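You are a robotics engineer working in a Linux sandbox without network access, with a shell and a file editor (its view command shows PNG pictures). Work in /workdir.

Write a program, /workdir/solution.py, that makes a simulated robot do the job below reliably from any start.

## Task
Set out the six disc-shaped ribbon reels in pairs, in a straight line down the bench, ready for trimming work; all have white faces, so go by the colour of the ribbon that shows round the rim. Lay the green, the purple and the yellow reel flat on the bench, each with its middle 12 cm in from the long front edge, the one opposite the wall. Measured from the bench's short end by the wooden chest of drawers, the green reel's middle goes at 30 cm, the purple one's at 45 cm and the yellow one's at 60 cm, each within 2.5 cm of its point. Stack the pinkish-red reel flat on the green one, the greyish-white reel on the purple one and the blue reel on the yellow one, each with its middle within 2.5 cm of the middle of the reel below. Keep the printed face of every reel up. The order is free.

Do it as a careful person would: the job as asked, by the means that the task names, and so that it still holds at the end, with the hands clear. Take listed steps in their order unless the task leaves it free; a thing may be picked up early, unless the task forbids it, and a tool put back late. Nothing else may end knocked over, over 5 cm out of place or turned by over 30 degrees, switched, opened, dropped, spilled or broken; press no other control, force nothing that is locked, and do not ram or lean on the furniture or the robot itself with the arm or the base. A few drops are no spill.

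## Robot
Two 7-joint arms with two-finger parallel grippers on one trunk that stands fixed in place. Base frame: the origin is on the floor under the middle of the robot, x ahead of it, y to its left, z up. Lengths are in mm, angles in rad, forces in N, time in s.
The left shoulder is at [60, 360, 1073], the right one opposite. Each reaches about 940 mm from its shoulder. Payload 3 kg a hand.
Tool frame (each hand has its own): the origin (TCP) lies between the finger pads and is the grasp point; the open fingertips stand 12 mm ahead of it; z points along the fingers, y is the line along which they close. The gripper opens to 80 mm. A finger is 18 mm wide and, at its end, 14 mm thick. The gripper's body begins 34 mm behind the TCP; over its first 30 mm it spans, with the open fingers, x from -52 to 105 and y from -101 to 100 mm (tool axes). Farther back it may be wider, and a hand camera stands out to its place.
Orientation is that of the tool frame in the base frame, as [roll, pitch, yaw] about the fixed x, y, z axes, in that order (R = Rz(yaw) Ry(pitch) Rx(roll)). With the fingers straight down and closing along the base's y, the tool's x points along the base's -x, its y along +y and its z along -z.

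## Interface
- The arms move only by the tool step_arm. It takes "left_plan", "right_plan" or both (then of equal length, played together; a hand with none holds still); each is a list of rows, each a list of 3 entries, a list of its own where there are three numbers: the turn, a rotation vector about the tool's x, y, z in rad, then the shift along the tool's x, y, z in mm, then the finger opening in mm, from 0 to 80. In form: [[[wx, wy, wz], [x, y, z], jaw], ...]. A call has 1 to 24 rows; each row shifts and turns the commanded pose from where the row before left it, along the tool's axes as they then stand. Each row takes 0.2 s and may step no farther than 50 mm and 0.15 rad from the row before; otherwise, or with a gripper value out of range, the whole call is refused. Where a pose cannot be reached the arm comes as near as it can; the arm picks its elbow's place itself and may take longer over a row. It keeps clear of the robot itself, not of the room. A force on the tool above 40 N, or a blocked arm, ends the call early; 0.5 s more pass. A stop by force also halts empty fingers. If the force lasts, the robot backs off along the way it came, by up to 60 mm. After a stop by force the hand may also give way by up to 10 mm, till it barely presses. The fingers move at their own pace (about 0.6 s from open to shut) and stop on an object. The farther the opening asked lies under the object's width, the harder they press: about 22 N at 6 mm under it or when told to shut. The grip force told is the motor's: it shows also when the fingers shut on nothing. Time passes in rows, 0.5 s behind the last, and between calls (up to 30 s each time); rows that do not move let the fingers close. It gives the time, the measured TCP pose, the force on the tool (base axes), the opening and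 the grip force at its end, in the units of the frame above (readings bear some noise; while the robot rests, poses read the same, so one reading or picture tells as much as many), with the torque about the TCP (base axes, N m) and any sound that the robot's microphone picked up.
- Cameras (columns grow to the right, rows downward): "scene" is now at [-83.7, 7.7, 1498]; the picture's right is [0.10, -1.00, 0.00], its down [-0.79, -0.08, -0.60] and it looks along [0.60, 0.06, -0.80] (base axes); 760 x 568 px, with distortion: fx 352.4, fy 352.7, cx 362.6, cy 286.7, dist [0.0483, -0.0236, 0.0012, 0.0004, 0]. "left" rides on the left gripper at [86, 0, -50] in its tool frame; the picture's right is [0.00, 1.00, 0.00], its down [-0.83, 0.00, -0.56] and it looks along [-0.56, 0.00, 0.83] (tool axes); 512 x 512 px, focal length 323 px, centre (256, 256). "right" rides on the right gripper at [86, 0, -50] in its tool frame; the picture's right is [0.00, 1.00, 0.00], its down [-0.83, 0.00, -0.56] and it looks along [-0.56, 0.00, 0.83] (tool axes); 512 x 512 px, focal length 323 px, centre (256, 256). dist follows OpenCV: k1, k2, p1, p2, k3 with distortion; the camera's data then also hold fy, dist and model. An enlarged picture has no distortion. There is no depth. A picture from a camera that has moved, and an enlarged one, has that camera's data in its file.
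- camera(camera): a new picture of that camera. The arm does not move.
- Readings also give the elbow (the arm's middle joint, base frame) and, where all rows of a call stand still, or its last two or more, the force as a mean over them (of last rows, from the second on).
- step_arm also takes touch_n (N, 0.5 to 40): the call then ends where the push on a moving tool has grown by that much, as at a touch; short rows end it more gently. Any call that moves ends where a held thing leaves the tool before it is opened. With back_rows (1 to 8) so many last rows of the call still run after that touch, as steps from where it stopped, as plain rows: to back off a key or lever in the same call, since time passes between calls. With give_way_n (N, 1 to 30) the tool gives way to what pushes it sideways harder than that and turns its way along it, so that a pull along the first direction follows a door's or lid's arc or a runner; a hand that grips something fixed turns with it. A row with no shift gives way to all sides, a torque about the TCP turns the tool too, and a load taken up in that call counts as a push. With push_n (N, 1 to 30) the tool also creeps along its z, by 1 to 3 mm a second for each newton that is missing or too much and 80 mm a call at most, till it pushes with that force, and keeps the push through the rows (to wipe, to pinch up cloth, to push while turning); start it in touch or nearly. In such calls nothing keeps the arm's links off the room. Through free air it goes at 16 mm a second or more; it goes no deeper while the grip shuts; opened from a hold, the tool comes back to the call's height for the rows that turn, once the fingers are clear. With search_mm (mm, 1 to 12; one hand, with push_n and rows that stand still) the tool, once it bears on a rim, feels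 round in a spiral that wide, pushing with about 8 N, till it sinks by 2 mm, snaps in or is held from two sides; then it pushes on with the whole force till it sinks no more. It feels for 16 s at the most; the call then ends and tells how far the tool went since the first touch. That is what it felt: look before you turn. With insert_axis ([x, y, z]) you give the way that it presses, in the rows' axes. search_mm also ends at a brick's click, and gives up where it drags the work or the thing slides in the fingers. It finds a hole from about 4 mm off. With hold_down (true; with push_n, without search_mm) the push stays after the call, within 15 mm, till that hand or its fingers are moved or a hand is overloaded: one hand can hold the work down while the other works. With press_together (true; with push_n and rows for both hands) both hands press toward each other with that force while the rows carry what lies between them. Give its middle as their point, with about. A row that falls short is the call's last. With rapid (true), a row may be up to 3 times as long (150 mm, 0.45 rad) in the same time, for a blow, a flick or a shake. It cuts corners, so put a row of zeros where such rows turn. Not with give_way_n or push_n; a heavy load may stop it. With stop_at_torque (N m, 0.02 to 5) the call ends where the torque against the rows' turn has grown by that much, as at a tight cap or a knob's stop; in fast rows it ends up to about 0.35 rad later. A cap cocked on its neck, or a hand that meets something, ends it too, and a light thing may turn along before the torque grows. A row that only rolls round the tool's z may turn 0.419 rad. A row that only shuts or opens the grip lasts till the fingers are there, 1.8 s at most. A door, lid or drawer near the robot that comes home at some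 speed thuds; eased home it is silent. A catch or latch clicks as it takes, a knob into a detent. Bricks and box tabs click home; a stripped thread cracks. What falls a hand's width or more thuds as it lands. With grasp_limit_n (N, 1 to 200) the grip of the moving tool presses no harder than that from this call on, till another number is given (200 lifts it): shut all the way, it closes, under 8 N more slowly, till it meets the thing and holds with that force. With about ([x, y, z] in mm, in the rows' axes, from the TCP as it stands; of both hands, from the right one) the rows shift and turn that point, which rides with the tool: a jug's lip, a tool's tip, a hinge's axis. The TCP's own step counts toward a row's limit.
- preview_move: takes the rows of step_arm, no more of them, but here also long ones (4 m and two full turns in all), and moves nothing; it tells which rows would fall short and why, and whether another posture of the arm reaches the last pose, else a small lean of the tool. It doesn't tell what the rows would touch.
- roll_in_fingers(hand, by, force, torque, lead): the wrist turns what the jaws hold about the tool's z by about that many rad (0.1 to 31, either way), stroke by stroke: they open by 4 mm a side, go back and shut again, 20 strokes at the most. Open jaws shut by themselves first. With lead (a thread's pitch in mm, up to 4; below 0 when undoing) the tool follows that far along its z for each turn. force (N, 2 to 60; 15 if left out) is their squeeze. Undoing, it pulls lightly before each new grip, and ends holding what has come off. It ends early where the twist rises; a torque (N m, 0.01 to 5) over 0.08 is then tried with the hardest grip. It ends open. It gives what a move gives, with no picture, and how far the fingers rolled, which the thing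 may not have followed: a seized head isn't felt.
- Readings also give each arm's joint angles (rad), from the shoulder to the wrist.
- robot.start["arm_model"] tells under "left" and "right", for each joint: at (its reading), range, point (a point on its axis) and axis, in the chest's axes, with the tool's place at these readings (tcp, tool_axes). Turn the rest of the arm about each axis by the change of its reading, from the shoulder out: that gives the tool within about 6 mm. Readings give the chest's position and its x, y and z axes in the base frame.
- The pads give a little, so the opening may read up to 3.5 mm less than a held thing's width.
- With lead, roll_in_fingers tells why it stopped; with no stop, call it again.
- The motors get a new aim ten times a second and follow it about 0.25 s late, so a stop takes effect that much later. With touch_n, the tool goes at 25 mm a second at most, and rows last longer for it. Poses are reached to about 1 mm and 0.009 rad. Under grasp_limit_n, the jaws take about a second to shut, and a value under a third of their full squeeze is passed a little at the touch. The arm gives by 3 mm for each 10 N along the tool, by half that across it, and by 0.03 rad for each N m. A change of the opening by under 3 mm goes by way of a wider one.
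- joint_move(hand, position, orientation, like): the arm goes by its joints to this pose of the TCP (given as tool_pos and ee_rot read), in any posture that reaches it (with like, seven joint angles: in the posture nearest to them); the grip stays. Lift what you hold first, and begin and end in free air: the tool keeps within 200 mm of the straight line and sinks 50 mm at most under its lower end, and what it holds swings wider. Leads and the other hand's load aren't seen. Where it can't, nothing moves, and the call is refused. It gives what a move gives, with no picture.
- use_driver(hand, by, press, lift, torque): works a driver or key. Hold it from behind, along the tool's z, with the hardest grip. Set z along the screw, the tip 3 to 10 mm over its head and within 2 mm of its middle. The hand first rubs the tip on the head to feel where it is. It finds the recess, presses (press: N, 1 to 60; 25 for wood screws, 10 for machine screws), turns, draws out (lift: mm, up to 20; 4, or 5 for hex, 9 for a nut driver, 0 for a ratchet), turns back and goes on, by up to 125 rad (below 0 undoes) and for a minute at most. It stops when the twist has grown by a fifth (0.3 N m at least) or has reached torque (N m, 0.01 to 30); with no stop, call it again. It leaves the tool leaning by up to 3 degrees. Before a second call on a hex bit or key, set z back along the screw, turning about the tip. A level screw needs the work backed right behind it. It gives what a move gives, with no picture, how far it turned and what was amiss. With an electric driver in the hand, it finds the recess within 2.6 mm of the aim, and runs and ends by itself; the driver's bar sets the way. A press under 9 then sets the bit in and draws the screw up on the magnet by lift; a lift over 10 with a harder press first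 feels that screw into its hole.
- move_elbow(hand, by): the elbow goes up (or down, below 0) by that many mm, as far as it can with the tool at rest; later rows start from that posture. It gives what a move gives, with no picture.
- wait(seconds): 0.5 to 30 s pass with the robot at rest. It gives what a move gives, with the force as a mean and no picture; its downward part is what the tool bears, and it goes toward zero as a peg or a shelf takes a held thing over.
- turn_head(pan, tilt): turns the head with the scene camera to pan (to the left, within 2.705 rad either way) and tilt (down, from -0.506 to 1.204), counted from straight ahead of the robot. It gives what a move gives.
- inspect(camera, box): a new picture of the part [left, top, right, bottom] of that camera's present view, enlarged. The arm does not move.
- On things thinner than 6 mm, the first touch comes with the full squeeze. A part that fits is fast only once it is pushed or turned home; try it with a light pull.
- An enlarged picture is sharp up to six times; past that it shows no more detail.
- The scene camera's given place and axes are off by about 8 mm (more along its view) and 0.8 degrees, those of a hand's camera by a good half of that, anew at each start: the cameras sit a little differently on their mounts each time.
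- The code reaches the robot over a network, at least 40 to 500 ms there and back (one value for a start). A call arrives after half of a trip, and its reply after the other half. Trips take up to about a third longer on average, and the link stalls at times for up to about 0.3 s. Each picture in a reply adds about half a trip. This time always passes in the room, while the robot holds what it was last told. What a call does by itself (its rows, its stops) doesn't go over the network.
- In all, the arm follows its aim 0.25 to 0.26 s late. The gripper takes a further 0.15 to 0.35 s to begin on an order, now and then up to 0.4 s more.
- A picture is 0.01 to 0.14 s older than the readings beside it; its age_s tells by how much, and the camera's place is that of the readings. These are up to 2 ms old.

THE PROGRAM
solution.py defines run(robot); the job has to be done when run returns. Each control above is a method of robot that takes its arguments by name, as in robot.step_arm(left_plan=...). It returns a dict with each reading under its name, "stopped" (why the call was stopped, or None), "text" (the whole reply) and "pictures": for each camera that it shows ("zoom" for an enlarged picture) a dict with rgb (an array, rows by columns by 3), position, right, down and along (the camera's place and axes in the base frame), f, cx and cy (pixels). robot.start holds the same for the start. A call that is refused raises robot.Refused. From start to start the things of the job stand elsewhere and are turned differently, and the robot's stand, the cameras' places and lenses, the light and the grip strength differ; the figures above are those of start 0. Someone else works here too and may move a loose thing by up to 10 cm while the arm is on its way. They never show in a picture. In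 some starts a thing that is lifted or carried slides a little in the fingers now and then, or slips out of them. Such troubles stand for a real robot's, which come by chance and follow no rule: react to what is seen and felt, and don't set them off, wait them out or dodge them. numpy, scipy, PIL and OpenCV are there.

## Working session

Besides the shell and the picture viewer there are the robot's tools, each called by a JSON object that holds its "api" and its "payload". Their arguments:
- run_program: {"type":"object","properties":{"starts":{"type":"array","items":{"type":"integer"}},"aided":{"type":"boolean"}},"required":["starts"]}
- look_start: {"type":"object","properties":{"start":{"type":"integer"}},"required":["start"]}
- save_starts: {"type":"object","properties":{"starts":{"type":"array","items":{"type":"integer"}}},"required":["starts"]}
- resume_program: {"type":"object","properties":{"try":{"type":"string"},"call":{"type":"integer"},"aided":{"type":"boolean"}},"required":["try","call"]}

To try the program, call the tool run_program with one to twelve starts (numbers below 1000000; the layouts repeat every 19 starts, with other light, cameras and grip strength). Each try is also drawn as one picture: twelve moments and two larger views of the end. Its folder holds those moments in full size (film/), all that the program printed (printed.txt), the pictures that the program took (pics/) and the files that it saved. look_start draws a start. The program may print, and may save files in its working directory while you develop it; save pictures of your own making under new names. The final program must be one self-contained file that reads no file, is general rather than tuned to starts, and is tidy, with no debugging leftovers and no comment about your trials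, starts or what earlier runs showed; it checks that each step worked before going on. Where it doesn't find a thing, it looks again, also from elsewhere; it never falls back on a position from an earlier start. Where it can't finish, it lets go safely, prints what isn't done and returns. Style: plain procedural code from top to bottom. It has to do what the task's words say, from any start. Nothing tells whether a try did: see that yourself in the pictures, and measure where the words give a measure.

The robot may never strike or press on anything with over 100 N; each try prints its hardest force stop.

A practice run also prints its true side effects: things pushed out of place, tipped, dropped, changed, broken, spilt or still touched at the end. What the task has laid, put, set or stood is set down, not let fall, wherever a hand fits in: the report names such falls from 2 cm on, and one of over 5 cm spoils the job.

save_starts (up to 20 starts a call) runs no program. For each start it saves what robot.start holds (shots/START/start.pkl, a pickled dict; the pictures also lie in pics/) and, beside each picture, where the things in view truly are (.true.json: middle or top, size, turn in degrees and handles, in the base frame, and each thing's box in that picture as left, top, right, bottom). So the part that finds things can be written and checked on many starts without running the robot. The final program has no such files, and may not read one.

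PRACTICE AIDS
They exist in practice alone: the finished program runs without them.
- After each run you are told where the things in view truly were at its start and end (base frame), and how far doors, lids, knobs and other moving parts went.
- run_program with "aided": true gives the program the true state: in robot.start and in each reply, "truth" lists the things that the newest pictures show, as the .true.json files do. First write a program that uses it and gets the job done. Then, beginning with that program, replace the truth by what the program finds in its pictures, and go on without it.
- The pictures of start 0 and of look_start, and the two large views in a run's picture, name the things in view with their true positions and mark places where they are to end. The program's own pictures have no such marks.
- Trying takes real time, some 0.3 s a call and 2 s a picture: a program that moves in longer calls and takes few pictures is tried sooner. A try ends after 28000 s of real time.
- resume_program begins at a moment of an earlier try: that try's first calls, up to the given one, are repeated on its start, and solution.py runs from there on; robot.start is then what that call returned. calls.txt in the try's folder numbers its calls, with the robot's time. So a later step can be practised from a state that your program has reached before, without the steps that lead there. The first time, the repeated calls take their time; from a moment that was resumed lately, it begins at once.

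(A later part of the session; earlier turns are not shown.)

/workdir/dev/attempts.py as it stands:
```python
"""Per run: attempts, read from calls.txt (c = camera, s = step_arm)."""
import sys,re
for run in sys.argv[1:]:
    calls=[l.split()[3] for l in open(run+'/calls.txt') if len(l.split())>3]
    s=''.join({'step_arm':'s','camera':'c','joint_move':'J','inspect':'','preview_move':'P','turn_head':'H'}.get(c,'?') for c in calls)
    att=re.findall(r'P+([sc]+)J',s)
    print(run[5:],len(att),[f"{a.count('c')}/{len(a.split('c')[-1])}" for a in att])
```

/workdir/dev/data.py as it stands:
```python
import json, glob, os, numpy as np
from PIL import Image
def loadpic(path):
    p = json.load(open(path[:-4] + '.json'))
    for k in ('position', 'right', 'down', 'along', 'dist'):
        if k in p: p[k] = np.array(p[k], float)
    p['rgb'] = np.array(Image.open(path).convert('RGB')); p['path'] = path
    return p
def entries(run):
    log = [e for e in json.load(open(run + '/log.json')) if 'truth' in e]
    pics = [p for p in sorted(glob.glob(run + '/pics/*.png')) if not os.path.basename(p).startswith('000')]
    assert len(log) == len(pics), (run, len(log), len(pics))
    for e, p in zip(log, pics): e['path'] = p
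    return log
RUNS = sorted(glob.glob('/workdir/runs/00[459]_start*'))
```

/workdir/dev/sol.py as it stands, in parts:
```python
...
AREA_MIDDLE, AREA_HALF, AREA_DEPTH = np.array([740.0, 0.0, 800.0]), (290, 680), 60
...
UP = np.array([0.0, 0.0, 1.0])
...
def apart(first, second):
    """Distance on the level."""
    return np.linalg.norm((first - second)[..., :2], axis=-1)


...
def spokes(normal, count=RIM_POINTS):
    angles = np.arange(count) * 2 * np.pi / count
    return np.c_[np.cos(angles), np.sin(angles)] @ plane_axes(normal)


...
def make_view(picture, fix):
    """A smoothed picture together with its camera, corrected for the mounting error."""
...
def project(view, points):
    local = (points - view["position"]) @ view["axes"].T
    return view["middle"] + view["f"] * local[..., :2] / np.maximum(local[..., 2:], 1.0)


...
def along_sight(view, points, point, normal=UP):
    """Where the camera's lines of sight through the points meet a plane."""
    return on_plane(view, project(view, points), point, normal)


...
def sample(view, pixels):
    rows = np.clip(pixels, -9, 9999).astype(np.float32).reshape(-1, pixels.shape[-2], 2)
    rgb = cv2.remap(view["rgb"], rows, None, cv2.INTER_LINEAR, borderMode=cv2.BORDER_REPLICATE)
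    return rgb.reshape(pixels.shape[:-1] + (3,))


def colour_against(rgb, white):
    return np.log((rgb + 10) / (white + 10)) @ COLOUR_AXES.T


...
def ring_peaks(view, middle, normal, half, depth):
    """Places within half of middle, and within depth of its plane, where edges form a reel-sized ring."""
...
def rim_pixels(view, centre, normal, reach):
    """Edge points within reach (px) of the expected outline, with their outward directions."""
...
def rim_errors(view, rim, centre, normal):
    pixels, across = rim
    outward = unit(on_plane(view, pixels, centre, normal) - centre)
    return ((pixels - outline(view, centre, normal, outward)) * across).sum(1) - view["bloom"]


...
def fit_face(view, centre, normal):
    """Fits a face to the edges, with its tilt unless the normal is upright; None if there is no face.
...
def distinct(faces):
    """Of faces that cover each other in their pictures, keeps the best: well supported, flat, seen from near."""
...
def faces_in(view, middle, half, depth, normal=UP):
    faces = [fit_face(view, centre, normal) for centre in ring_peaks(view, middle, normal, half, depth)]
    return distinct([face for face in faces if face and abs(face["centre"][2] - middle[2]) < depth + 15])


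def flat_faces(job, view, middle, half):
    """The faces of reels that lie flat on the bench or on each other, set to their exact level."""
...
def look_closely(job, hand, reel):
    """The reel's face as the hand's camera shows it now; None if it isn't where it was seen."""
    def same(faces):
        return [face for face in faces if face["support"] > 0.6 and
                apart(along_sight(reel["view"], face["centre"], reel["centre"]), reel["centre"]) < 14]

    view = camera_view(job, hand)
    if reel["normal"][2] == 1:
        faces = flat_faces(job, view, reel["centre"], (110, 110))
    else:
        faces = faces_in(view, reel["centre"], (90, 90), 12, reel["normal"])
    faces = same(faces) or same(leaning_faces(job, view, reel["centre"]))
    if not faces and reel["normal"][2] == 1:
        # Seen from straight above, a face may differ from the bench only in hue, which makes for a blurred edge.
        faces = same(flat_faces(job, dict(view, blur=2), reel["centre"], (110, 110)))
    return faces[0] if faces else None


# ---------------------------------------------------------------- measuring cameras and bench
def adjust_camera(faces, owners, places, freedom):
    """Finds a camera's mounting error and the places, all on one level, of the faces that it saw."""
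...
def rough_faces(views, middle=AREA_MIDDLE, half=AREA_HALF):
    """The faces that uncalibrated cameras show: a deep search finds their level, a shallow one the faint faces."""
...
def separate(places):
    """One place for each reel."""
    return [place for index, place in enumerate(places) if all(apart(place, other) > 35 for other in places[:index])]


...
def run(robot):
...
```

{"api": "run_program", "payload": {"starts": [70310,70311,70312,70313,70314,70315,70316,70317,70318]}}

```text
start 70310: the program ran to its end; ended at 440 s after 230 calls; force stops 0; side effects: none; picture: runs/022_start70310/film.png
truly, at the start (base frame, mm): ribbon reel middle [737.0, -295.0, 789.0], turned -161.0 degrees; bench front strip top [770.0, 350.0, 780.0], turned -90.0 degrees; ribbon reel middle [720.0, 180.0, 789.0], turned -90.0 degrees; ribbon reel middle [837.0, 164.0, 789.0], turned 110.0 degrees; ribbon reel middle [860.0, -30.0, 789.0], turned -90.0 degrees; ribbon reel middle [717.0, 280.0, 789.0], turned -95.0 degrees; ribbon reel middle [881.0, 268.0, 789.0], turned -165.0 degrees; iron heat dial middle [955.0, -350.0, 865.0], turned to 0.0 degrees (shut 0.0, open 270.0); iron middle [955.0, -335.0, 862.0], turned -90.0 degrees; silicone iron rest middle [955.0, -326.0, 783.0], turned -90.0 degrees; sewing pedal middle [971.0, -30.0, 810.0], turned to -0.0 degrees (shut 0.0, open 10.0)
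truly, at the end (base frame, mm): ribbon reel middle [760.0, -251.0, 789.0], turned -157.0 degrees; bench front strip top [770.0, 350.0, 780.0], turned -90.0 degrees; ribbon reel middle [762.0, -100.0, 789.0], turned -138.0 degrees; ribbon reel middle [759.0, 50.0, 789.0], turned 100.0 degrees; ribbon reel middle [760.0, -252.0, 808.0], turned -89.0 degrees; ribbon reel middle [762.0, -99.0, 808.0], turned -151.0 degrees; ribbon reel middle [758.0, 51.0, 808.0], turned 177.0 degrees
truly, parts that move: iron heat dial turns from 0 (shut) to 270 (open) degrees: 0 at the start, 0 to 0 on the way, 0 at the end; sewing pedal turns from 0 (shut) to 10 (open) degrees: -0 at the start, -0 to -0 on the way, -0 at the end; front machine stitch dial turns from 0 (shut) to 180 (open) degrees: 0 at the start, 0 to 0 on the way, 0 at the end; front machine stitch length dial turns from 0 (shut) to 120 (open) degrees: 40 at the start, 40 to 40 on the way, 40 at the end; front machine reverse lever slides from 0 (shut) to 13 (open) mm: -0 at the start, -0 to -0 on the way, -0 at the end; front machine handwheel turns from 0 (shut) to 360 (open) degrees: -0 at the start, -0 to -0 on the way, -0 at the end; front machine bobbin winder slides from 0 (shut) to 10 (open) mm: 0 at the start, 0 to 0 on the way, 0 at the end; tweezers leg turns from 0 (shut) to 3 (open) degrees: -0 at the start, -0 to -0 on the way, -0 at the end
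Done: all three pairs are in place.

start 70311: the program ran to its end; ended at 400 s after 226 calls; force stops 0; side effects: none; picture: runs/022_start70311/film.png
truly, at the start (base frame, mm): ribbon reel middle [753.0, -429.0, 789.0], turned -70.0 degrees; bench front strip top [770.0, 400.0, 780.0], turned -90.0 degrees; ribbon reel middle [720.0, 230.0, 789.0], turned -90.0 degrees; ribbon reel middle [859.0, 186.0, 789.0], turned 19.0 degrees; ribbon reel middle [860.0, 20.0, 789.0], turned -90.0 degrees; ribbon reel middle [753.0, 337.0, 789.0], turned -22.0 degrees; ribbon reel middle [894.0, 341.0, 789.0], turned -48.0 degrees
truly, at the end (base frame, mm): ribbon reel middle [759.0, -197.0, 789.0], turned -51.0 degrees; bench front strip top [770.0, 400.0, 780.0], turned -90.0 degrees; ribbon reel middle [759.0, -50.0, 789.0], turned -109.0 degrees; ribbon reel middle [759.0, 102.0, 789.0], turned 11.0 degrees; ribbon reel middle [759.0, -198.0, 808.0], turned -142.0 degrees; ribbon reel middle [759.0, -47.0, 808.0], turned -51.0 degrees; ribbon reel middle [759.0, 103.0, 808.0], turned -74.0 degrees
truly, parts that move: front machine stitch dial turns from 0 (shut) to 180 (open) degrees: 0 at the start, 0 to 0 on the way, 0 at the end; front machine stitch length dial turns from 0 (shut) to 120 (open) degrees: 40 at the start, 40 to 40 on the way, 40 at the end; front machine reverse lever slides from 0 (shut) to 13 (open) mm: -0 at the start, -0 to -0 on the way, -0 at the end; sewing pedal turns from 0 (shut) to 10 (open) degrees: -0 at the start, -0 to -0 on the way, -0 at the end; front machine power switch turns from 0 (shut) to 24 (open) degrees: -0 at the start, -0 to -0 on the way, -0 at the end; front machine handwheel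 turns from 0 (shut) to 360 (open) degrees: -0 at the start, -0 to -0 on the way, -0 at the end; tweezers leg turns from 0 (shut) to 3 (open) degrees: -0 at the start, -0 to -0 on the way, -0 at the end; front machine bobbin winder slides from 0 (shut) to 10 (open) mm: 0 at the start, 0 to 0 on the way, 0 at the end
Done: all three pairs are in place.

start 70312: the program ran to its end; ended at 417 s after 231 calls; force stops 0; side effects: none; picture: runs/022_start70312/film.png
truly, at the start (base frame, mm): ribbon reel middle [632.0, -279.0, 789.0], turned -142.0 degrees; bench front strip top [670.0, 350.0, 780.0], turned -90.0 degrees; ribbon reel middle [620.0, 180.0, 789.0], turned -90.0 degrees; ribbon reel middle [741.0, 161.0, 789.0], turned -87.0 degrees; ribbon reel middle [743.0, -109.0, 789.0], turned 90.0 degrees; ribbon reel middle [655.0, 295.0, 789.0], turned -53.0 degrees; ribbon reel middle [774.0, 269.0, 789.0], turned 81.0 degrees; iron heat dial middle [855.0, -350.0, 865.0], turned to 0.0 degrees (shut 0.0, open 270.0); front machine stitch dial middle [946.0, 192.0, 1010.0], turned to 0.0 degrees (shut 0.0, open 180.0); sewing pedal middle [871.0, -30.0, 810.0], turned to -0.0 degrees (shut 0.0, open 10.0); iron middle [855.0, -335.0, 862.0], turned -90.0 degrees; silicone iron rest middle [855.0, -326.0, 783.0], turned -90.0 degrees; front machine stitch length dial middle [946.0, 192.0, 944.0], turned to 40.0 degrees (shut 0.0, open 120.0); foot control middle [880.0, -30.0, 791.0], turned -90.0 degrees; front machine reverse lever middle [945.0, 192.0, 890.0], slid to -0.0 (shut 0.0, open 13.0); front machine bobbin winder middle [1006.0, 222.0, 1076.0], slid to 0.0 (shut 0.0, open 10.0)
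truly, at the end (base frame, mm): ribbon reel middle [659.0, -247.0, 789.0], turned -139.0 degrees; bench front strip top [670.0, 350.0, 780.0], turned -90.0 degrees; ribbon reel middle [660.0, -98.0, 789.0], turned -110.0 degrees; ribbon reel middle [658.0, 53.0, 789.0], turned -105.0 degrees; ribbon reel middle [659.0, -248.0, 808.0], turned 111.0 degrees; ribbon reel middle [661.0, -97.0, 808.0], turned -92.0 degrees; ribbon reel middle [660.0, 53.0, 808.0], turned 56.0 degrees
truly, parts that move: iron heat dial turns from 0 (shut) to 270 (open) degrees: 0 at the start, 0 to 0 on the way, 0 at the end; front machine stitch dial turns from 0 (shut) to 180 (open) degrees: 0 at the start, 0 to 0 on the way, 0 at the end; sewing pedal turns from 0 (shut) to 10 (open) degrees: -0 at the start, -0 to -0 on the way, -0 at the end; front machine stitch length dial turns from 0 (shut) to 120 (open) degrees: 40 at the start, 40 to 40 on the way, 40 at the end; front machine reverse lever slides from 0 (shut) to 13 (open) mm: -0 at the start, -0 to -0 on the way, -0 at the end; front machine bobbin winder slides from 0 (shut) to 10 (open) mm: 0 at the start, 0 to 0 on the way, 0 at the end; front machine power switch turns from 0 (shut) to 24 (open) degrees: -0 at the start, -0 to -0 on the way, -0 at the end; front machine handwheel turns from 0 (shut) to 360 (open) degrees: -0 at the start, -0 to -0 on the way, -0 at the end
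Done: all three pairs are in place.

start 70313: the program ran to its end; ended at 353 s after 193 calls; force stops 0; side effects: none; picture: runs/022_start70313/film.png
truly, at the start (base frame, mm): ribbon reel middle [717.0, -281.0, 789.0], turned -145.0 degrees; bench front strip top [770.0, 350.0, 780.0], turned -90.0 degrees; ribbon reel middle [736.0, 167.0, 789.0], turned 89.0 degrees; ribbon reel middle [860.0, 150.0, 789.0], turned -90.0 degrees; ribbon reel middle [860.0, -1.0, 789.0], turned 70.0 degrees; ribbon reel middle [730.0, 300.0, 789.0], turned -90.0 degrees; ribbon reel middle [837.0, 268.0, 789.0], turned -108.0 degrees
truly, at the end (base frame, mm): ribbon reel middle [761.0, -251.0, 789.0], turned -143.0 degrees; bench front strip top [770.0, 350.0, 780.0], turned -90.0 degrees; ribbon reel middle [761.0, -100.0, 789.0], turned 42.0 degrees; ribbon reel middle [759.0, 51.0, 789.0], turned -109.0 degrees; ribbon reel middle [761.0, -251.0, 808.0], turned 25.0 degrees; ribbon reel middle [761.0, -101.0, 808.0], turned -138.0 degrees; ribbon reel middle [759.0, 51.0, 808.0], turned -125.0 degrees
truly, parts that move: front machine stitch dial turns from 0 (shut) to 180 (open) degrees: 0 at the start, 0 to 0 on the way, 0 at the end; front machine stitch length dial turns from 0 (shut) to 120 (open) degrees: 40 at the start, 40 to 40 on the way, 40 at the end; front machine reverse lever slides from 0 (shut) to 13 (open) mm: -0 at the start, -0 to -0 on the way, -0 at the end; sewing pedal turns from 0 (shut) to 10 (open) degrees: -0 at the start, -0 to -0 on the way, -0 at the end; front machine power switch turns from 0 (shut) to 24 (open) degrees: -0 at the start, -0 to -0 on the way, -0 at the end; tweezers leg turns from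 0 (shut) to 3 (open) degrees: -0 at the start, -0 to -0 on the way, -0 at the end; front machine bobbin winder slides from 0 (shut) to 10 (open) mm: 0 at the start, 0 to 0 on the way, 0 at the end; front machine tension dial turns from 0 (shut) to 200 (open) degrees: 80 at the start, 80 to 80 on the way, 80 at the end
Done: all three pairs are in place.

start 70314: the program ran to its end; ended at 355 s after 192 calls; force stops 0; side effects: none; picture: runs/022_start70314/film.png
truly, at the start (base frame, mm): ribbon reel middle [690.0, -232.0, 789.0], turned 121.0 degrees; bench front strip top [720.0, 400.0, 780.0], turned -90.0 degrees; ribbon reel middle [701.0, 225.0, 789.0], turned 134.0 degrees; ribbon reel middle [810.0, 200.0, 789.0], turned -90.0 degrees; ribbon reel middle [810.0, 20.0, 789.0], turned -90.0 degrees; ribbon reel middle [666.0, 338.0, 789.0], turned 20.0 degrees; ribbon reel middle [775.0, 342.0, 789.0], turned -168.0 degrees
truly, at the end (base frame, mm): ribbon reel middle [710.0, -196.0, 789.0], turned 123.0 degrees; bench front strip top [720.0, 400.0, 780.0], turned -90.0 degrees; ribbon reel middle [709.0, -46.0, 789.0], turned 113.0 degrees; ribbon reel middle [710.0, 104.0, 789.0], turned -99.0 degrees; ribbon reel middle [711.0, -196.0, 808.0], turned -113.0 degrees; ribbon reel middle [708.0, -46.0, 808.0], turned -9.0 degrees; ribbon reel middle [710.0, 104.0, 808.0], turned 172.0 degrees
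truly, parts that move: front machine stitch dial turns from 0 (shut) to 180 (open) degrees: 0 at the start, 0 to 0 on the way, 0 at the end; front machine stitch length dial turns from 0 (shut) to 120 (open) degrees: 40 at the start, 40 to 40 on the way, 40 at the end; front machine reverse lever slides from 0 (shut) to 13 (open) mm: -0 at the start, -0 to -0 on the way, -0 at the end; sewing pedal turns from 0 (shut) to 10 (open) degrees: -0 at the start, -0 to -0 on the way, -0 at the end; front machine power switch turns from 0 (shut) to 24 (open) degrees: -0 at the start, -0 to -0 on the way, -0 at the end; tweezers leg turns from 0 (shut) to 3 (open) degrees: -0 at the start, -0 to -0 on the way, -0 at the end; front machine handwheel turns from 0 (shut) to 360 (open) degrees: -0 at the start, -0 to -0 on the way, -0 at the end; front machine bobbin cover slides from 0 (shut) to 32 (open) mm: 0 at the start, 0 to 0 on the way, 0 at the end
Done: all three pairs are in place.

start 70315: the program ran to its end; ended at 348 s after 193 calls; force stops 0; side effects: none; picture: runs/022_start70315/film.png
truly, at the start (base frame, mm): ribbon reel middle [638.0, -161.0, 789.0], turned 33.0 degrees; bench front strip top [670.0, 400.0, 780.0], turned -90.0 degrees; ribbon reel middle [620.0, 230.0, 789.0], turned -90.0 degrees; ribbon reel middle [725.0, 205.0, 789.0], turned -163.0 degrees; ribbon reel middle [755.0, -38.0, 789.0], turned 23.0 degrees; ribbon reel middle [649.0, 350.0, 789.0], turned 128.0 degrees; ribbon reel middle [760.0, 330.0, 789.0], turned -90.0 degrees; iron heat dial middle [855.0, -300.0, 865.0], turned to 0.0 degrees (shut 0.0, open 270.0); iron middle [855.0, -285.0, 862.0], turned -90.0 degrees; silicone iron rest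 middle [855.0, -276.0, 783.0], turned -90.0 degrees; sewing pedal middle [871.0, 20.0, 810.0], turned to -0.0 degrees (shut 0.0, open 10.0); foot control middle [880.0, 20.0, 791.0], turned -90.0 degrees; front machine stitch dial middle [946.0, 242.0, 1010.0], turned to 0.0 degrees (shut 0.0, open 180.0); front machine stitch length dial middle [946.0, 242.0, 944.0], turned to 40.0 degrees (shut 0.0, open 120.0)
truly, at the end (base frame, mm): ribbon reel middle [663.0, -197.0, 789.0], turned 29.0 degrees; bench front strip top [670.0, 400.0, 780.0], turned -90.0 degrees; ribbon reel middle [657.0, -46.0, 789.0], turned -112.0 degrees; ribbon reel middle [659.0, 101.0, 789.0], turned -173.0 degrees; ribbon reel middle [662.0, -197.0, 808.0], turned 13.0 degrees; ribbon reel middle [656.0, -45.0, 808.0], turned 94.0 degrees; ribbon reel middle [661.0, 100.0, 808.0], turned -110.0 degrees
truly, parts that move: iron heat dial turns from 0 (shut) to 270 (open) degrees: 0 at the start, 0 to 0 on the way, 0 at the end; sewing pedal turns from 0 (shut) to 10 (open) degrees: -0 at the start, -0 to -0 on the way, -0 at the end; front machine stitch dial turns from 0 (shut) to 180 (open) degrees: 0 at the start, 0 to 0 on the way, 0 at the end; front machine stitch length dial turns from 0 (shut) to 120 (open) degrees: 40 at the start, 40 to 40 on the way, 40 at the end; front machine reverse lever slides from 0 (shut) to 13 (open) mm: -0 at the start, -0 to -0 on the way, -0 at the end; front machine power switch turns from 0 (shut) to 24 (open) degrees: -0 at the start, -0 to -0 on the way, -0 at the end; front machine handwheel turns from 0 (shut) to 360 (open) degrees: -0 at the start, -0 to -0 on the way, -0 at the end; tweezers leg turns from 0 (shut) to 3 (open) degrees: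 -0 at the start, -0 to -0 on the way, -0 at the end
Done: all three pairs are in place.

start 70316: the program ran to its end; ended at 413 s after 207 calls; force stops 0; side effects: none; picture: runs/022_start70316/film.png
truly, at the start (base frame, mm): ribbon reel middle [789.0, -235.0, 789.0], turned 17.0 degrees; bench front strip top [770.0, 450.0, 780.0], turned -90.0 degrees; ribbon reel middle [750.0, 266.0, 789.0], turned 129.0 degrees; ribbon reel middle [860.0, 250.0, 789.0], turned -90.0 degrees; ribbon reel middle [861.0, 1.0, 789.0], turned -6.0 degrees; ribbon reel middle [745.0, 420.0, 789.0], turned 90.0 degrees; ribbon reel middle [860.0, 380.0, 789.0], turned -90.0 degrees
truly, at the end (base frame, mm): ribbon reel middle [760.0, -148.0, 789.0], turned 6.0 degrees; bench front strip top [770.0, 450.0, 780.0], turned -90.0 degrees; ribbon reel middle [760.0, 1.0, 789.0], turned 110.0 degrees; ribbon reel middle [758.0, 152.0, 789.0], turned -98.0 degrees; ribbon reel middle [760.0, -147.0, 808.0], turned -53.0 degrees; ribbon reel middle [760.0, 0.0, 808.0], turned 58.0 degrees; ribbon reel middle [760.0, 152.0, 808.0], turned -108.0 degrees
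truly, parts that move: front machine stitch dial turns from 0 (shut) to 180 (open) degrees: 0 at the start, 0 to 0 on the way, 0 at the end; front machine stitch length dial turns from 0 (shut) to 120 (open) degrees: 40 at the start, 40 to 40 on the way, 40 at the end; front machine reverse lever slides from 0 (shut) to 13 (open) mm: -0 at the start, -0 to -0 on the way, -0 at the end; front machine tension dial turns from 0 (shut) to 200 (open) degrees: 80 at the start, 80 to 80 on the way, 80 at the end; sewing pedal turns from 0 (shut) to 10 (open) degrees: -0 at the start, -0 to -0 on the way, -0 at the end; tweezers leg turns from 0 (shut) to 3 (open) degrees: -0 at the start, -0 to -0 on the way, -0 at the end; front machine handwheel turns from 0 (shut) to 360 (open) degrees: -0 at the start, -0 to -0 on the way, -0 at the end; front machine threader grip turns from 0 (shut) to 10 (open) degrees: -0 at the start, -0 to -0 on the way, -0 at the end
Done: all three pairs are in place.

start 70317: the program ran to its end; ended at 435 s after 218 calls; force stops 0; side effects: none; picture: runs/022_start70317/film.png
truly, at the start (base frame, mm): ribbon reel middle [643.0, -207.0, 789.0], turned -150.0 degrees; bench front strip top [670.0, 450.0, 780.0], turned -90.0 degrees; ribbon reel middle [620.0, 280.0, 789.0], turned -90.0 degrees; ribbon reel middle [778.0, 232.0, 789.0], turned 106.0 degrees; ribbon reel middle [758.0, 129.0, 789.0], turned 172.0 degrees; ribbon reel middle [645.0, 391.0, 789.0], turned 44.0 degrees; ribbon reel middle [760.0, 380.0, 789.0], turned -90.0 degrees; iron heat dial middle [855.0, -250.0, 865.0], turned to 0.0 degrees (shut 0.0, open 270.0); iron middle [855.0, -235.0, 862.0], turned -90.0 degrees; silicone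 iron rest middle [855.0, -226.0, 783.0], turned -90.0 degrees; sewing pedal middle [871.0, 70.0, 810.0], turned to -0.0 degrees (shut 0.0, open 10.0); foot control middle [880.0, 70.0, 791.0], turned -90.0 degrees; front machine stitch dial middle [946.0, 292.0, 1010.0], turned to 0.0 degrees (shut 0.0, open 180.0); front machine stitch length dial middle [946.0, 292.0, 944.0], turned to 40.0 degrees (shut 0.0, open 120.0)
truly, at the end (base frame, mm): ribbon reel middle [658.0, -149.0, 789.0], turned -153.0 degrees; bench front strip top [670.0, 450.0, 780.0], turned -90.0 degrees; ribbon reel middle [659.0, 3.0, 789.0], turned -110.0 degrees; ribbon reel middle [659.0, 156.0, 789.0], turned 96.0 degrees; ribbon reel middle [657.0, -151.0, 808.0], turned 170.0 degrees; ribbon reel middle [658.0, 3.0, 808.0], turned 10.0 degrees; ribbon reel middle [658.0, 157.0, 808.0], turned -111.0 degrees
truly, parts that move: iron heat dial turns from 0 (shut) to 270 (open) degrees: 0 at the start, 0 to 0 on the way, 0 at the end; sewing pedal turns from 0 (shut) to 10 (open) degrees: -0 at the start, -0 to -0 on the way, -0 at the end; front machine stitch dial turns from 0 (shut) to 180 (open) degrees: 0 at the start, 0 to 0 on the way, 0 at the end; front machine stitch length dial turns from 0 (shut) to 120 (open) degrees: 40 at the start, 40 to 40 on the way, 40 at the end; front machine reverse lever slides from 0 (shut) to 13 (open) mm: -0 at the start, -0 to -0 on the way, -0 at the end; front machine power switch turns from 0 (shut) to 24 (open) degrees: -0 at the start, -0 to -0 on the way, -0 at the end; front machine handwheel turns from 0 (shut) to 360 (open) degrees: -0 at the start, -0 to -0 on the way, -0 at the end; tweezers leg turns from 0 (shut) to 3 (open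) degrees: -0 at the start, -0 to -0 on the way, -0 at the end
Done: all three pairs are in place.

start 70318: the program ran to its end; ended at 367 s after 193 calls; force stops 0; side effects: none; picture: runs/022_start70318/film.png
truly, at the start (base frame, mm): ribbon reel middle [686.0, -413.0, 789.0], turned -168.0 degrees; bench front strip top [720.0, 400.0, 780.0], turned -90.0 degrees; ribbon reel middle [662.0, 213.0, 789.0], turned -161.0 degrees; ribbon reel middle [835.0, 182.0, 789.0], turned -95.0 degrees; ribbon reel middle [810.0, 20.0, 789.0], turned -90.0 degrees; ribbon reel middle [686.0, 336.0, 789.0], turned 85.0 degrees; ribbon reel middle [826.0, 326.0, 789.0], turned 161.0 degrees; iron heat dial middle [905.0, -300.0, 865.0], turned to 0.0 degrees (shut 0.0, open 270.0); iron middle [905.0, -285.0, 862.0], turned -90.0 degrees; silicone iron rest middle [905.0, -276.0, 783.0], turned -90.0 degrees; sewing pedal middle [921.0, 20.0, 810.0], turned to -0.0 degrees (shut 0.0, open 10.0)
truly, at the end (base frame, mm): ribbon reel middle [708.0, -198.0, 789.0], turned -149.0 degrees; bench front strip top [720.0, 400.0, 780.0], turned -90.0 degrees; ribbon reel middle [711.0, -50.0, 789.0], turned -179.0 degrees; ribbon reel middle [710.0, 101.0, 789.0], turned -103.0 degrees; ribbon reel middle [709.0, -198.0, 808.0], turned -113.0 degrees; ribbon reel middle [712.0, -49.0, 808.0], turned 55.0 degrees; ribbon reel middle [709.0, 101.0, 808.0], turned 142.0 degrees
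truly, parts that move: iron heat dial turns from 0 (shut) to 270 (open) degrees: 0 at the start, 0 to 0 on the way, 0 at the end; sewing pedal turns from 0 (shut) to 10 (open) degrees: -0 at the start, -0 to -0 on the way, -0 at the end; front machine stitch dial turns from 0 (shut) to 180 (open) degrees: 0 at the start, 0 to 0 on the way, 0 at the end; front machine stitch length dial turns from 0 (shut) to 120 (open) degrees: 40 at the start, 40 to 40 on the way, 40 at the end; front machine reverse lever slides from 0 (shut) to 13 (open) mm: -0 at the start, -0 to -0 on the way, -0 at the end; front machine power switch turns from 0 (shut) to 24 (open) degrees: -0 at the start, -0 to -0 on the way, -0 at the end; tweezers leg turns from 0 (shut) to 3 (open) degrees: -0 at the start, -0 to -0 on the way, -0 at the end; front machine bobbin cover slides from 0 (shut) to 32 (open) mm: 0 at the start, 0 to 0 on the way, 0 at the end
Done: all three pairs are in place.
```

```bash
cd /workdir && python3 dev/attempts.py runs/021_* runs/022_*; cmp solution.py dev/sol.py && cmp solution.py runs/022_start70318/solution.py && echo same; python3 - <<'E'
import glob,sys,numpy as np
sys.path.insert(0,'dev')
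from data import loadpic
from PIL import Image, ImageDraw
import sol
front={0:590,1:640,2:590,3:540,4:590,5:590,6:590,7:640,8:590,9:590,10:640,11:640,12:540,13:640,14:590,15:540,16:640,17:540,18:590}
end={0:-500,1:-500,2:-450,3:-450,4:-500,5:-500,6:-500,7:-550,8:-500,9:-500,10:-550,11:-500,12:-550,13:-550,14:-500,15:-500,16:-450,17:-450,18:-500}
runs=sorted(glob.glob('runs/02[12]_*'))
W=Image.new('RGB',(3*560,7*170))
for i,r in enumerate(runs):
    p=loadpic(sorted(glob.glob(r+'/pics/*_zoom.png'))[-2]); v=sol.make_view(p,np.zeros(7))
    c=np.array([front[i]+120,end[i]+450,805.]); q=sol.project(v,np.array([c+[0,225,0],c-[0,225,0],c]))
    w=abs(q[1,0]-q[0,0]); h=w*170/560
    im=Image.fromarray(p['rgb']).crop((q[2,0]-w/2,q[2,1]-h/2,q[2,0]+w/2,q[2,1]+h/2)).resize((560,170),Image.LANCZOS)
    ImageDraw.Draw(im).text((4,4),r[-5:],fill=(255,0,0)); W.paste(im,(560*(i%3),170*(i//3)))
W.save('dev/ends.png')
E
```

```text
021_start70300 6 ['2/11', '2/11', '2/10', '2/11', '2/10', '2/10']
021_start70301 6 ['2/11', '2/12', '2/11', '2/11', '2/11', '2/11']
021_start70302 6 ['2/11', '2/11', '2/10', '2/11', '2/11', '2/11']
021_start70303 6 ['2/11', '2/13', '2/12', '2/11', '2/11', '2/12']
021_start70304 6 ['2/11', '2/13', '2/10', '2/12', '2/12', '2/12']
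021_start70305 8 ['2/13', '2/5', '2/12', '2/11', '2/8', '2/11', '2/13', '2/12']
021_start70306 7 ['1/4', '2/11', '2/11', '2/11', '2/12', '2/11', '2/11']
021_start70307 6 ['2/11', '2/12', '2/12', '2/12', '2/12', '2/11']
021_start70308 7 ['2/11', '1/5', '2/12', '2/12', '2/13', '2/11', '2/11']
021_start70309 9 ['2/11', '2/9', '2/10', '2/8', '2/9', '2/11', '2/11', '2/11', '2/10']
022_start70310 8 ['2/11', '1/5', '2/11', '2/10', '2/12', '2/14', '2/12', '2/11']
022_start70311 8 ['2/12', '2/11', '2/11', '2/11', '2/10', '2/8', '2/8', '2/11']
022_start70312 8 ['2/11', '2/11', '2/12', '2/8', '2/11', '2/9', '2/10', '2/11']
022_start70313 6 ['2/12', '2/11', '2/11', '2/12', '2/11', '2/11']
022_start70314 6 ['2/11', '2/13', '2/13', '2/12', '2/11', '2/12']
022_start70315 6 ['2/10', '2/12', '2/11', '2/12', '2/11', '2/12']
022_start70316 7 ['1/4', '2/11', '2/11', '2/11', '2/12', '2/13', '2/11']
022_start70317 8 ['1/4', '2/11', '2/10', '2/9', '2/11', '2/12', '2/11', '2/10']
022_start70318 6 ['2/13', '2/11', '2/11', '2/11', '2/11', '2/11']
same
```

View /workdir/dev/ends.png

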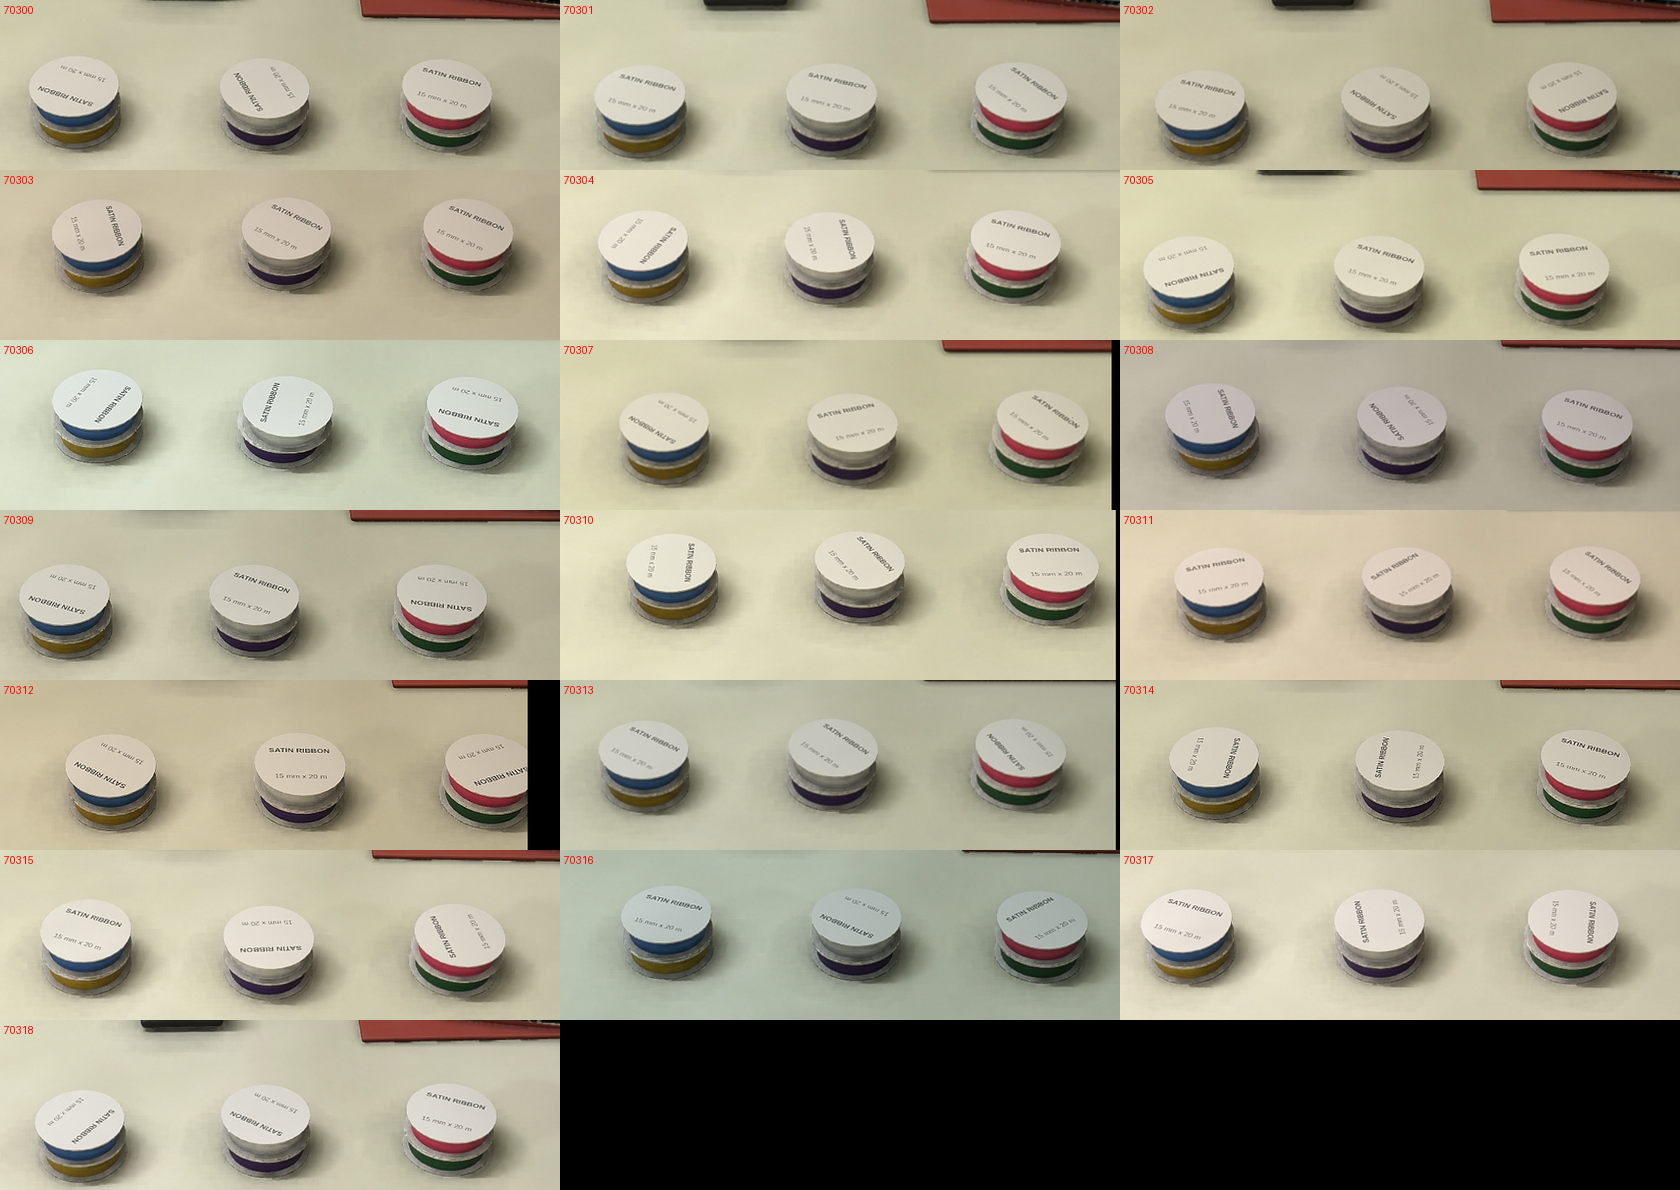

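```bash
cd /workdir && cat > dev/d10.py <<'E'
import sys, glob, re; sys.path.insert(0,'/workdir/dev')
import sol, numpy as np
from sol import *
from data import loadpic
from multiprocessing import Pool
def one(run):
    calls=[l.split()[3] for l in open(run+'/calls.txt') if len(l.split())>3]
    s=''.join({'step_arm':'s','camera':'c','joint_move':'J','preview_move':'P'}.get(c,'') for c in calls)
    att=[f"{a.count('c')}/{len(a.split('c')[-1])}" for a in re.findall(r'P+([sc]+)J',s)]
    z=sorted(glob.glob(run+'/pics/*_zoom.png')); z=z[-3*(len(att)+1):]; prev=None; out=[run[-5:]]
    for k in range(len(att)+1):
        views=[make_view(loadpic(p),np.zeros(7)) for p in z[3*k:3*k+3]]
        F=distinct([f for v in views for f in faces_in(v,AREA_MIDDLE,AREA_HALF,AREA_DEPTH) if f['support']>0.8])
        cur=[along_sight(f['view'],f['centre'],798*UP)[:2] for f in F]
        if prev is not None:
            gone=[p.round().astype(int).tolist() for p in prev if all(np.linalg.norm(p-c)>4 for c in cur)]
            new=[c.round().astype(int).tolist() for c in cur if all(np.linalg.norm(p-c)>4 for p in prev)]
            out.append(f"  {att[k-1]} {gone}->{new}")
        prev=cur
    return '\n'.join(out)
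if __name__=='__main__':
    print('\n'.join(Pool(2).map(one,[glob.glob(f'runs/02[12]_start{s}')[0] for s in (70305,70306,70308,70309,70310,70311,70312,70316,70317)],1)))
E
OMP_NUM_THREADS=1 python3 dev/d10.py
```

```text
70305
  2/13 [[666, -99]]->[[690, -177]]
  2/5 [[785, 89]]->[[730, 151]]
  2/12 [[690, -177], [730, 151]]->[[708, -182]]
  2/11 [[658, 255]]->[[687, -31]]
  2/8 [[661, 363]]->[[669, 268]]
  2/11 [[687, -31], [669, 268]]->[[706, -33]]
  2/13 [[775, 227]]->[[686, 118]]
  2/12 [[686, 118], [768, 346]]->[[705, 120]]
70306
  1/4 [[700, -260]]->[[732, -304]]
  2/11 [[732, -304]]->[[720, -204]]
  2/11 [[720, -204], [832, 68]]->[[741, -210]]
  2/11 [[690, 233]]->[[722, -51]]
  2/12 [[691, 351], [722, -51]]->[[742, -57]]
  2/11 [[812, 201]]->[[728, 99]]
  2/11 [[728, 99], [819, 317]]->[[750, 100]]
70308
  2/11 [[657, -347]]->[[705, -200]]
  1/5 []->[]
  2/12 [[705, -200], [810, 17]]->[[725, -203]]
  2/12 [[662, 244]]->[[708, -51]]
  2/13 [[691, 368], [708, -51]]->[[730, -52]]
  2/11 [[814, 198]]->[[713, 100]]
  2/11 [[713, 100], [838, 353]]->[[734, 105]]
70309
  2/11 [[653, -64]]->[[700, -176]]
  2/9 [[791, 84]]->[[770, 22]]
  2/10 [[700, -176], [770, 22]]->[[720, -181]]
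  2/8 [[643, 257]]->[[658, 187]]
  2/9 [[658, 187]]->[[681, 56]]
  2/11 [[681, 56]]->[[700, -29]]
  2/11 [[700, -29], [672, 371]]->[[720, -29]]
  2/11 [[802, 222]]->[[699, 121]]
  2/10 [[699, 121], [777, 368]]->[[721, 125]]
70310
  2/11 [[765, -318]]->[[789, -273]]
  1/5 [[895, -48]]->[[915, 40]]
  2/11 [[915, 40]]->[[834, -140]]
  2/10 [[789, -273], [834, -140]]->[[812, -281]]
  2/12 [[750, 169]]->[[792, -118]]
  2/14 [[792, -118], [748, 271]]->[[815, -120]]
  2/12 [[872, 151]]->[[789, 36]]
  2/11 [[789, 36], [918, 257]]->[[812, 38]]
70311
  2/12 [[768, -441]]->[[772, -206]]
  2/11 [[772, -206], [874, 12]]->[[795, -212]]
  2/11 [[731, 223]]->[[772, -57]]
  2/11 [[772, -57], [764, 330]]->[[794, -57]]
  2/10 [[872, 179]]->[[771, 95]]
  2/8 [[907, 334]]->[[895, 306]]
  2/8 [[895, 306]]->[[869, 258]]
  2/11 [[771, 95], [869, 258]]->[[794, 98]]
70312
  2/11 [[622, -297]]->[[649, -265]]
  2/11 [[649, -265], [732, -127]]->[[668, -273]]
  2/12 [[610, 162]]->[[650, -115]]
  2/8 [[645, 276]]->[[629, 110]]
  2/11 [[650, -115], [629, 110]]->[[670, -117]]
  2/9 [[729, 142]]->[[664, 53]]
  2/10 [[664, 53]]->[[648, 35]]
  2/11 [[648, 35], [762, 249]]->[[669, 37]]
70316
  1/4 [[794, -251]]->[[847, -246]]
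  2/11 [[847, -246]]->[[766, -163]]
  2/11 [[766, -163], [871, -14]]->[[789, -166]]
  2/11 [[765, 256]]->[[769, -12]]
  2/12 [[769, -12], [764, 413]]->[[792, -13]]
  2/13 [[876, 238]]->[[771, 141]]
  2/11 [[771, 141], [879, 370]]->[[796, 144]]
70317
  1/4 [[651, -195]]->[[649, -282]]
  2/11 [[649, -282]]->[[666, -136]]
  2/10 [[666, -136], [768, 144]]->[[685, -142]]
  2/9 [[628, 296]]->[[664, 26]]
  2/11 [[664, 26]]->[[667, 17]]
  2/12 [[667, 17], [653, 408]]->[[686, 17]]
  2/11 [[788, 248]]->[[666, 171]]
  2/10 [[666, 171], [770, 398]]->[[686, 176]]
```

```bash
cd /workdir && ls runs/021_start70308/pics | grep right.png | tr '\n' ' '; sed -n 78,112p runs/021_start70308/calls.txt | awk '{printf "%s %s %s; ", $1,$2,$4}'; python3 - <<'E'
from PIL import Image
import glob
ps=sorted(glob.glob('runs/021_start70308/pics/*_right.png'))[11:14]
print(ps)
W=Image.new('RGB',(512*3,512))
for i,p in enumerate(ps): W.paste(Image.open(p),(512*i,0))
W.save('dev/look70308.png')
E
```

```text
000_right.png 036_right.png 038_right.png 041_right.png 043_right.png 046_right.png 048_right.png 051_right.png 053_right.png 073_right.png 076_right.png 101_right.png 78 158.3 step_arm; 79 159.5 step_arm; 80 165.7 step_arm; 81 166.0 camera; 82 170.0 step_arm; 83 171.9 step_arm; 84 173.9 step_arm; 85 179.6 step_arm; 86 180.6 step_arm; 87 181.7 joint_move; 88 182.1 inspect; 89 182.6 inspect; 90 183.1 inspect; 91 188.1 preview_move; 92 193.8 step_arm; 93 195.2 step_arm; 94 201.3 step_arm; 95 201.7 camera; 96 204.7 step_arm; 97 206.0 step_arm; 98 207.2 step_arm; 99 208.5 step_arm; 100 208.9 camera; 101 211.2 step_arm; 102 213.2 step_arm; 103 215.0 step_arm; 104 218.1 step_arm; 105 219.9 step_arm; 106 221.2 step_arm; 107 223.2 step_arm; 108 224.7 step_arm; 109 226.5 step_arm; 110 228.6 step_arm; 111 234.2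 step_arm; 112 236.3 step_arm; ['runs/021_start70308/pics/101_right.png']
```

View /workdir/dev/look70308.png

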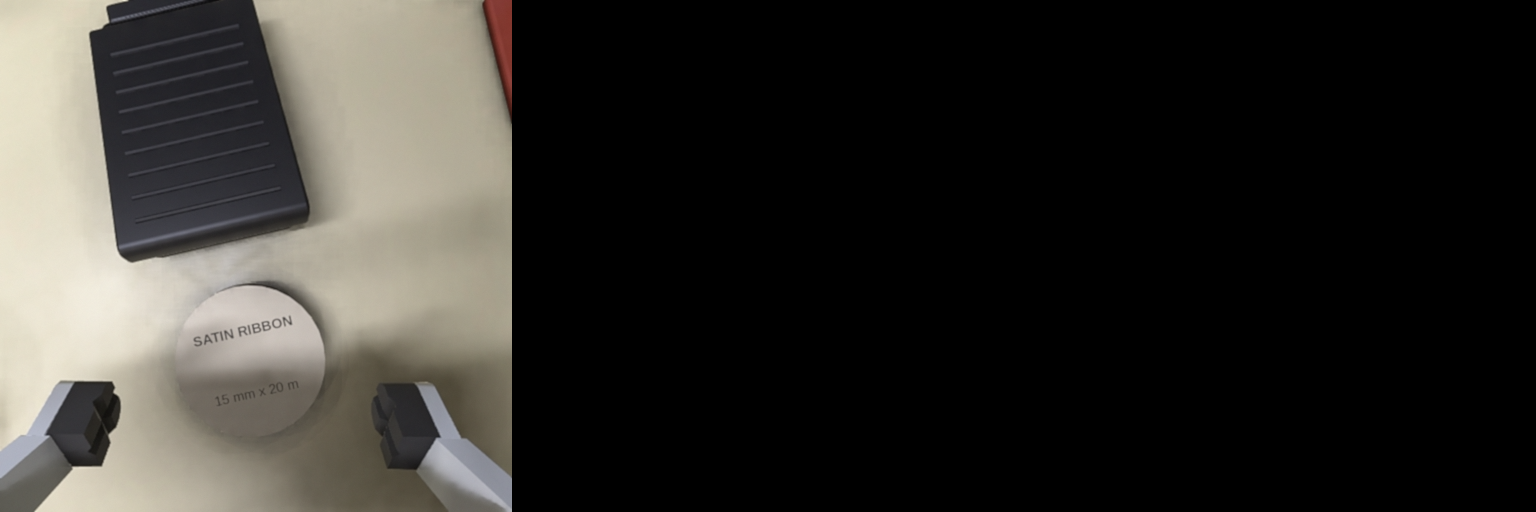

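```bash
cd /workdir && cat > dev/d11.py <<'E'
import sys, glob; sys.path.insert(0,'/workdir/dev')
import sol, numpy as np
from sol import *
from data import loadpic
run='runs/021_start70308'
pics=[p for p in sorted(glob.glob(run+'/pics/*_right.png')) if '/000' not in p]
views=[make_view(loadpic(p),np.zeros(7)) for p in pics[:8]]
faces=[f for f in rough_faces(views,np.array([666,-347,798.]),(230,230)) if f['support']>0.8]
places=np.array(separate([f['centre'] for f in faces])); owners=[apart(places,f['centre']).argmin() for f in faces]
fix,pl,_=adjust_camera(faces,owners,places,50); print(fix.round(3),pl.round(1))
view=make_view(loadpic(pics[-1]),fix); mid=np.array([810,20,pl[0][2]])
pk=ring_peaks(view,mid,UP,(110,110),4); print([p.round(1) for p in pk[:3]],view['bright'])
c=pk[0]
for radii in ((14,22,28),(20,25,29,33)):
    colour=colour_against(sample(view,project(view,c+np.multiply.outer(radii,spokes(UP)))),view['bright'])
    print((np.linalg.norm(colour[...,:2],axis=-1)>0.3).mean(1),(colour[...,2]<-1.3).mean(1))
for blur in (1,2,3):
    grain=blur*max(0.7,0.4*view['f']/np.linalg.norm(c-view['position'])); pose=c
    for reach in (5,3.5,2.5):
        rim=rim_pixels(view,pose,UP,reach*grain)
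        pose=least_squares(lambda pose: rim_errors(view,rim,pose,UP),pose,loss='cauchy',f_scale=0.25*reach*grain,x_scale='jac',max_nfev=8).x
    e=rim_errors(view,rim,pose,UP); f=fit_face(dict(view,blur=blur),c,UP)
    print(blur,len(e),pose.round(1),(np.abs(e)<grain).sum()/72,f and f['support'])
E
OMP_NUM_THREADS=1 python3 dev/d11.py
```

```text
[ 3.728e+00 -6.037e+00 -2.320e-01  3.000e-03 -6.000e-03 -4.000e-03
 -1.970e-01] [[ 667.1 -346.9  798. ]]
[array([810.2,  20.6, 801.9]), array([801.,  21., 798.]), array([840.,  12., 798.])] [227.8023  221.39403 200.09282]
[0. 0. 0.] [0. 0. 0.]
[0. 0. 0. 0.] [0. 0. 0. 0.]
1 61 [811.2  19.8 804. ] 0.4861111111111111 None
2 68 [811.9  20.6 802.6] 0.5833333333333334 None
3 71 [810.9  19.7 798.2] 0.9027777777777778 0.9027777777777778
```

```bash
cd /workdir && cp dev/sol.py dev/sol_v2.py && python3 - <<'E'
p='/workdir/dev/sol.py'
s=open(p).read()
a='''    if not faces and reel["normal"][2] == 1:
        # Seen from straight above, a face may differ from the bench only in hue, which makes for a blurred edge.
        faces = same(flat_faces(job, dict(view, blur=2), reel["centre"], (110, 110)))
'''
b='''    # Seen from straight above, a face may differ from the bench only in hue, which makes for a blurred edge.
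    for blur in (2, 3):
        if not faces and reel["normal"][2] == 1:
            faces = same(flat_faces(job, dict(view, blur=blur), reel["centre"], (110, 110)))
'''
assert s.count(a)==1
open(p,'w').write(s.replace(a,b))
E
sed -i 's/blur=2/blur=3/' dev/d9.py
OMP_NUM_THREADS=1 python3 dev/d9.py runs/019_start{113,103,105} runs/020_start{114,121} > dev/o1.txt & OMP_NUM_THREADS=1 python3 dev/d9.py runs/019_start{109,102,108} runs/020_start{124,143} > dev/o2.txt; wait; cat dev/o1.txt dev/o2.txt | wc -l; cat dev/o1.txt dev/o2.txt | grep -E "NEW|\[\]|d[1-9]\.|d0\.[5-9]"
```

```text
165
start113 128_right.png 0 ['NEW [809.1  18.6 798.1] s0.92']
start113 145_right.png 0 ['NEW [809.3  18.3 798.1] s0.89']
start113 160_right.png 1 ['d0.1 s0.96/1.00', 'NEW [930.  -12.9 834.9] s0.79']
start113 164_right.png 1 ['d0.1 s0.93/1.00', 'NEW [825.7   0.9 834.9] s0.82']
start105 /245_left.png 0 []
start105 /305_left.png 0 []
start105 /307_left.png 0 []
start105 /320_left.png 0 ['NEW [757.7 -98.9 797.5] s0.85', 'NEW [746.8 -82.2 815.9] s0.74']
start105 /322_left.png 0 []
start105 252_right.png 0 []
start105 311_right.png 0 []
start109 101_right.png 0 []
start102 /180_left.png 0 []
start108 /152_left.png 2 ['d0.0 s1.00/1.00', 'd0.6 s0.88/1.00']
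start124 /169_left.png 2 ['d0.0 s1.00/1.00', 'd0.4 s0.89/1.00', 'NEW [836.7 163.6 798.9] s0.92']
start124 /172_left.png 1 ['d0.1 s0.96/1.00', 'NEW [779.7 296.6 817.3] s0.85']
```

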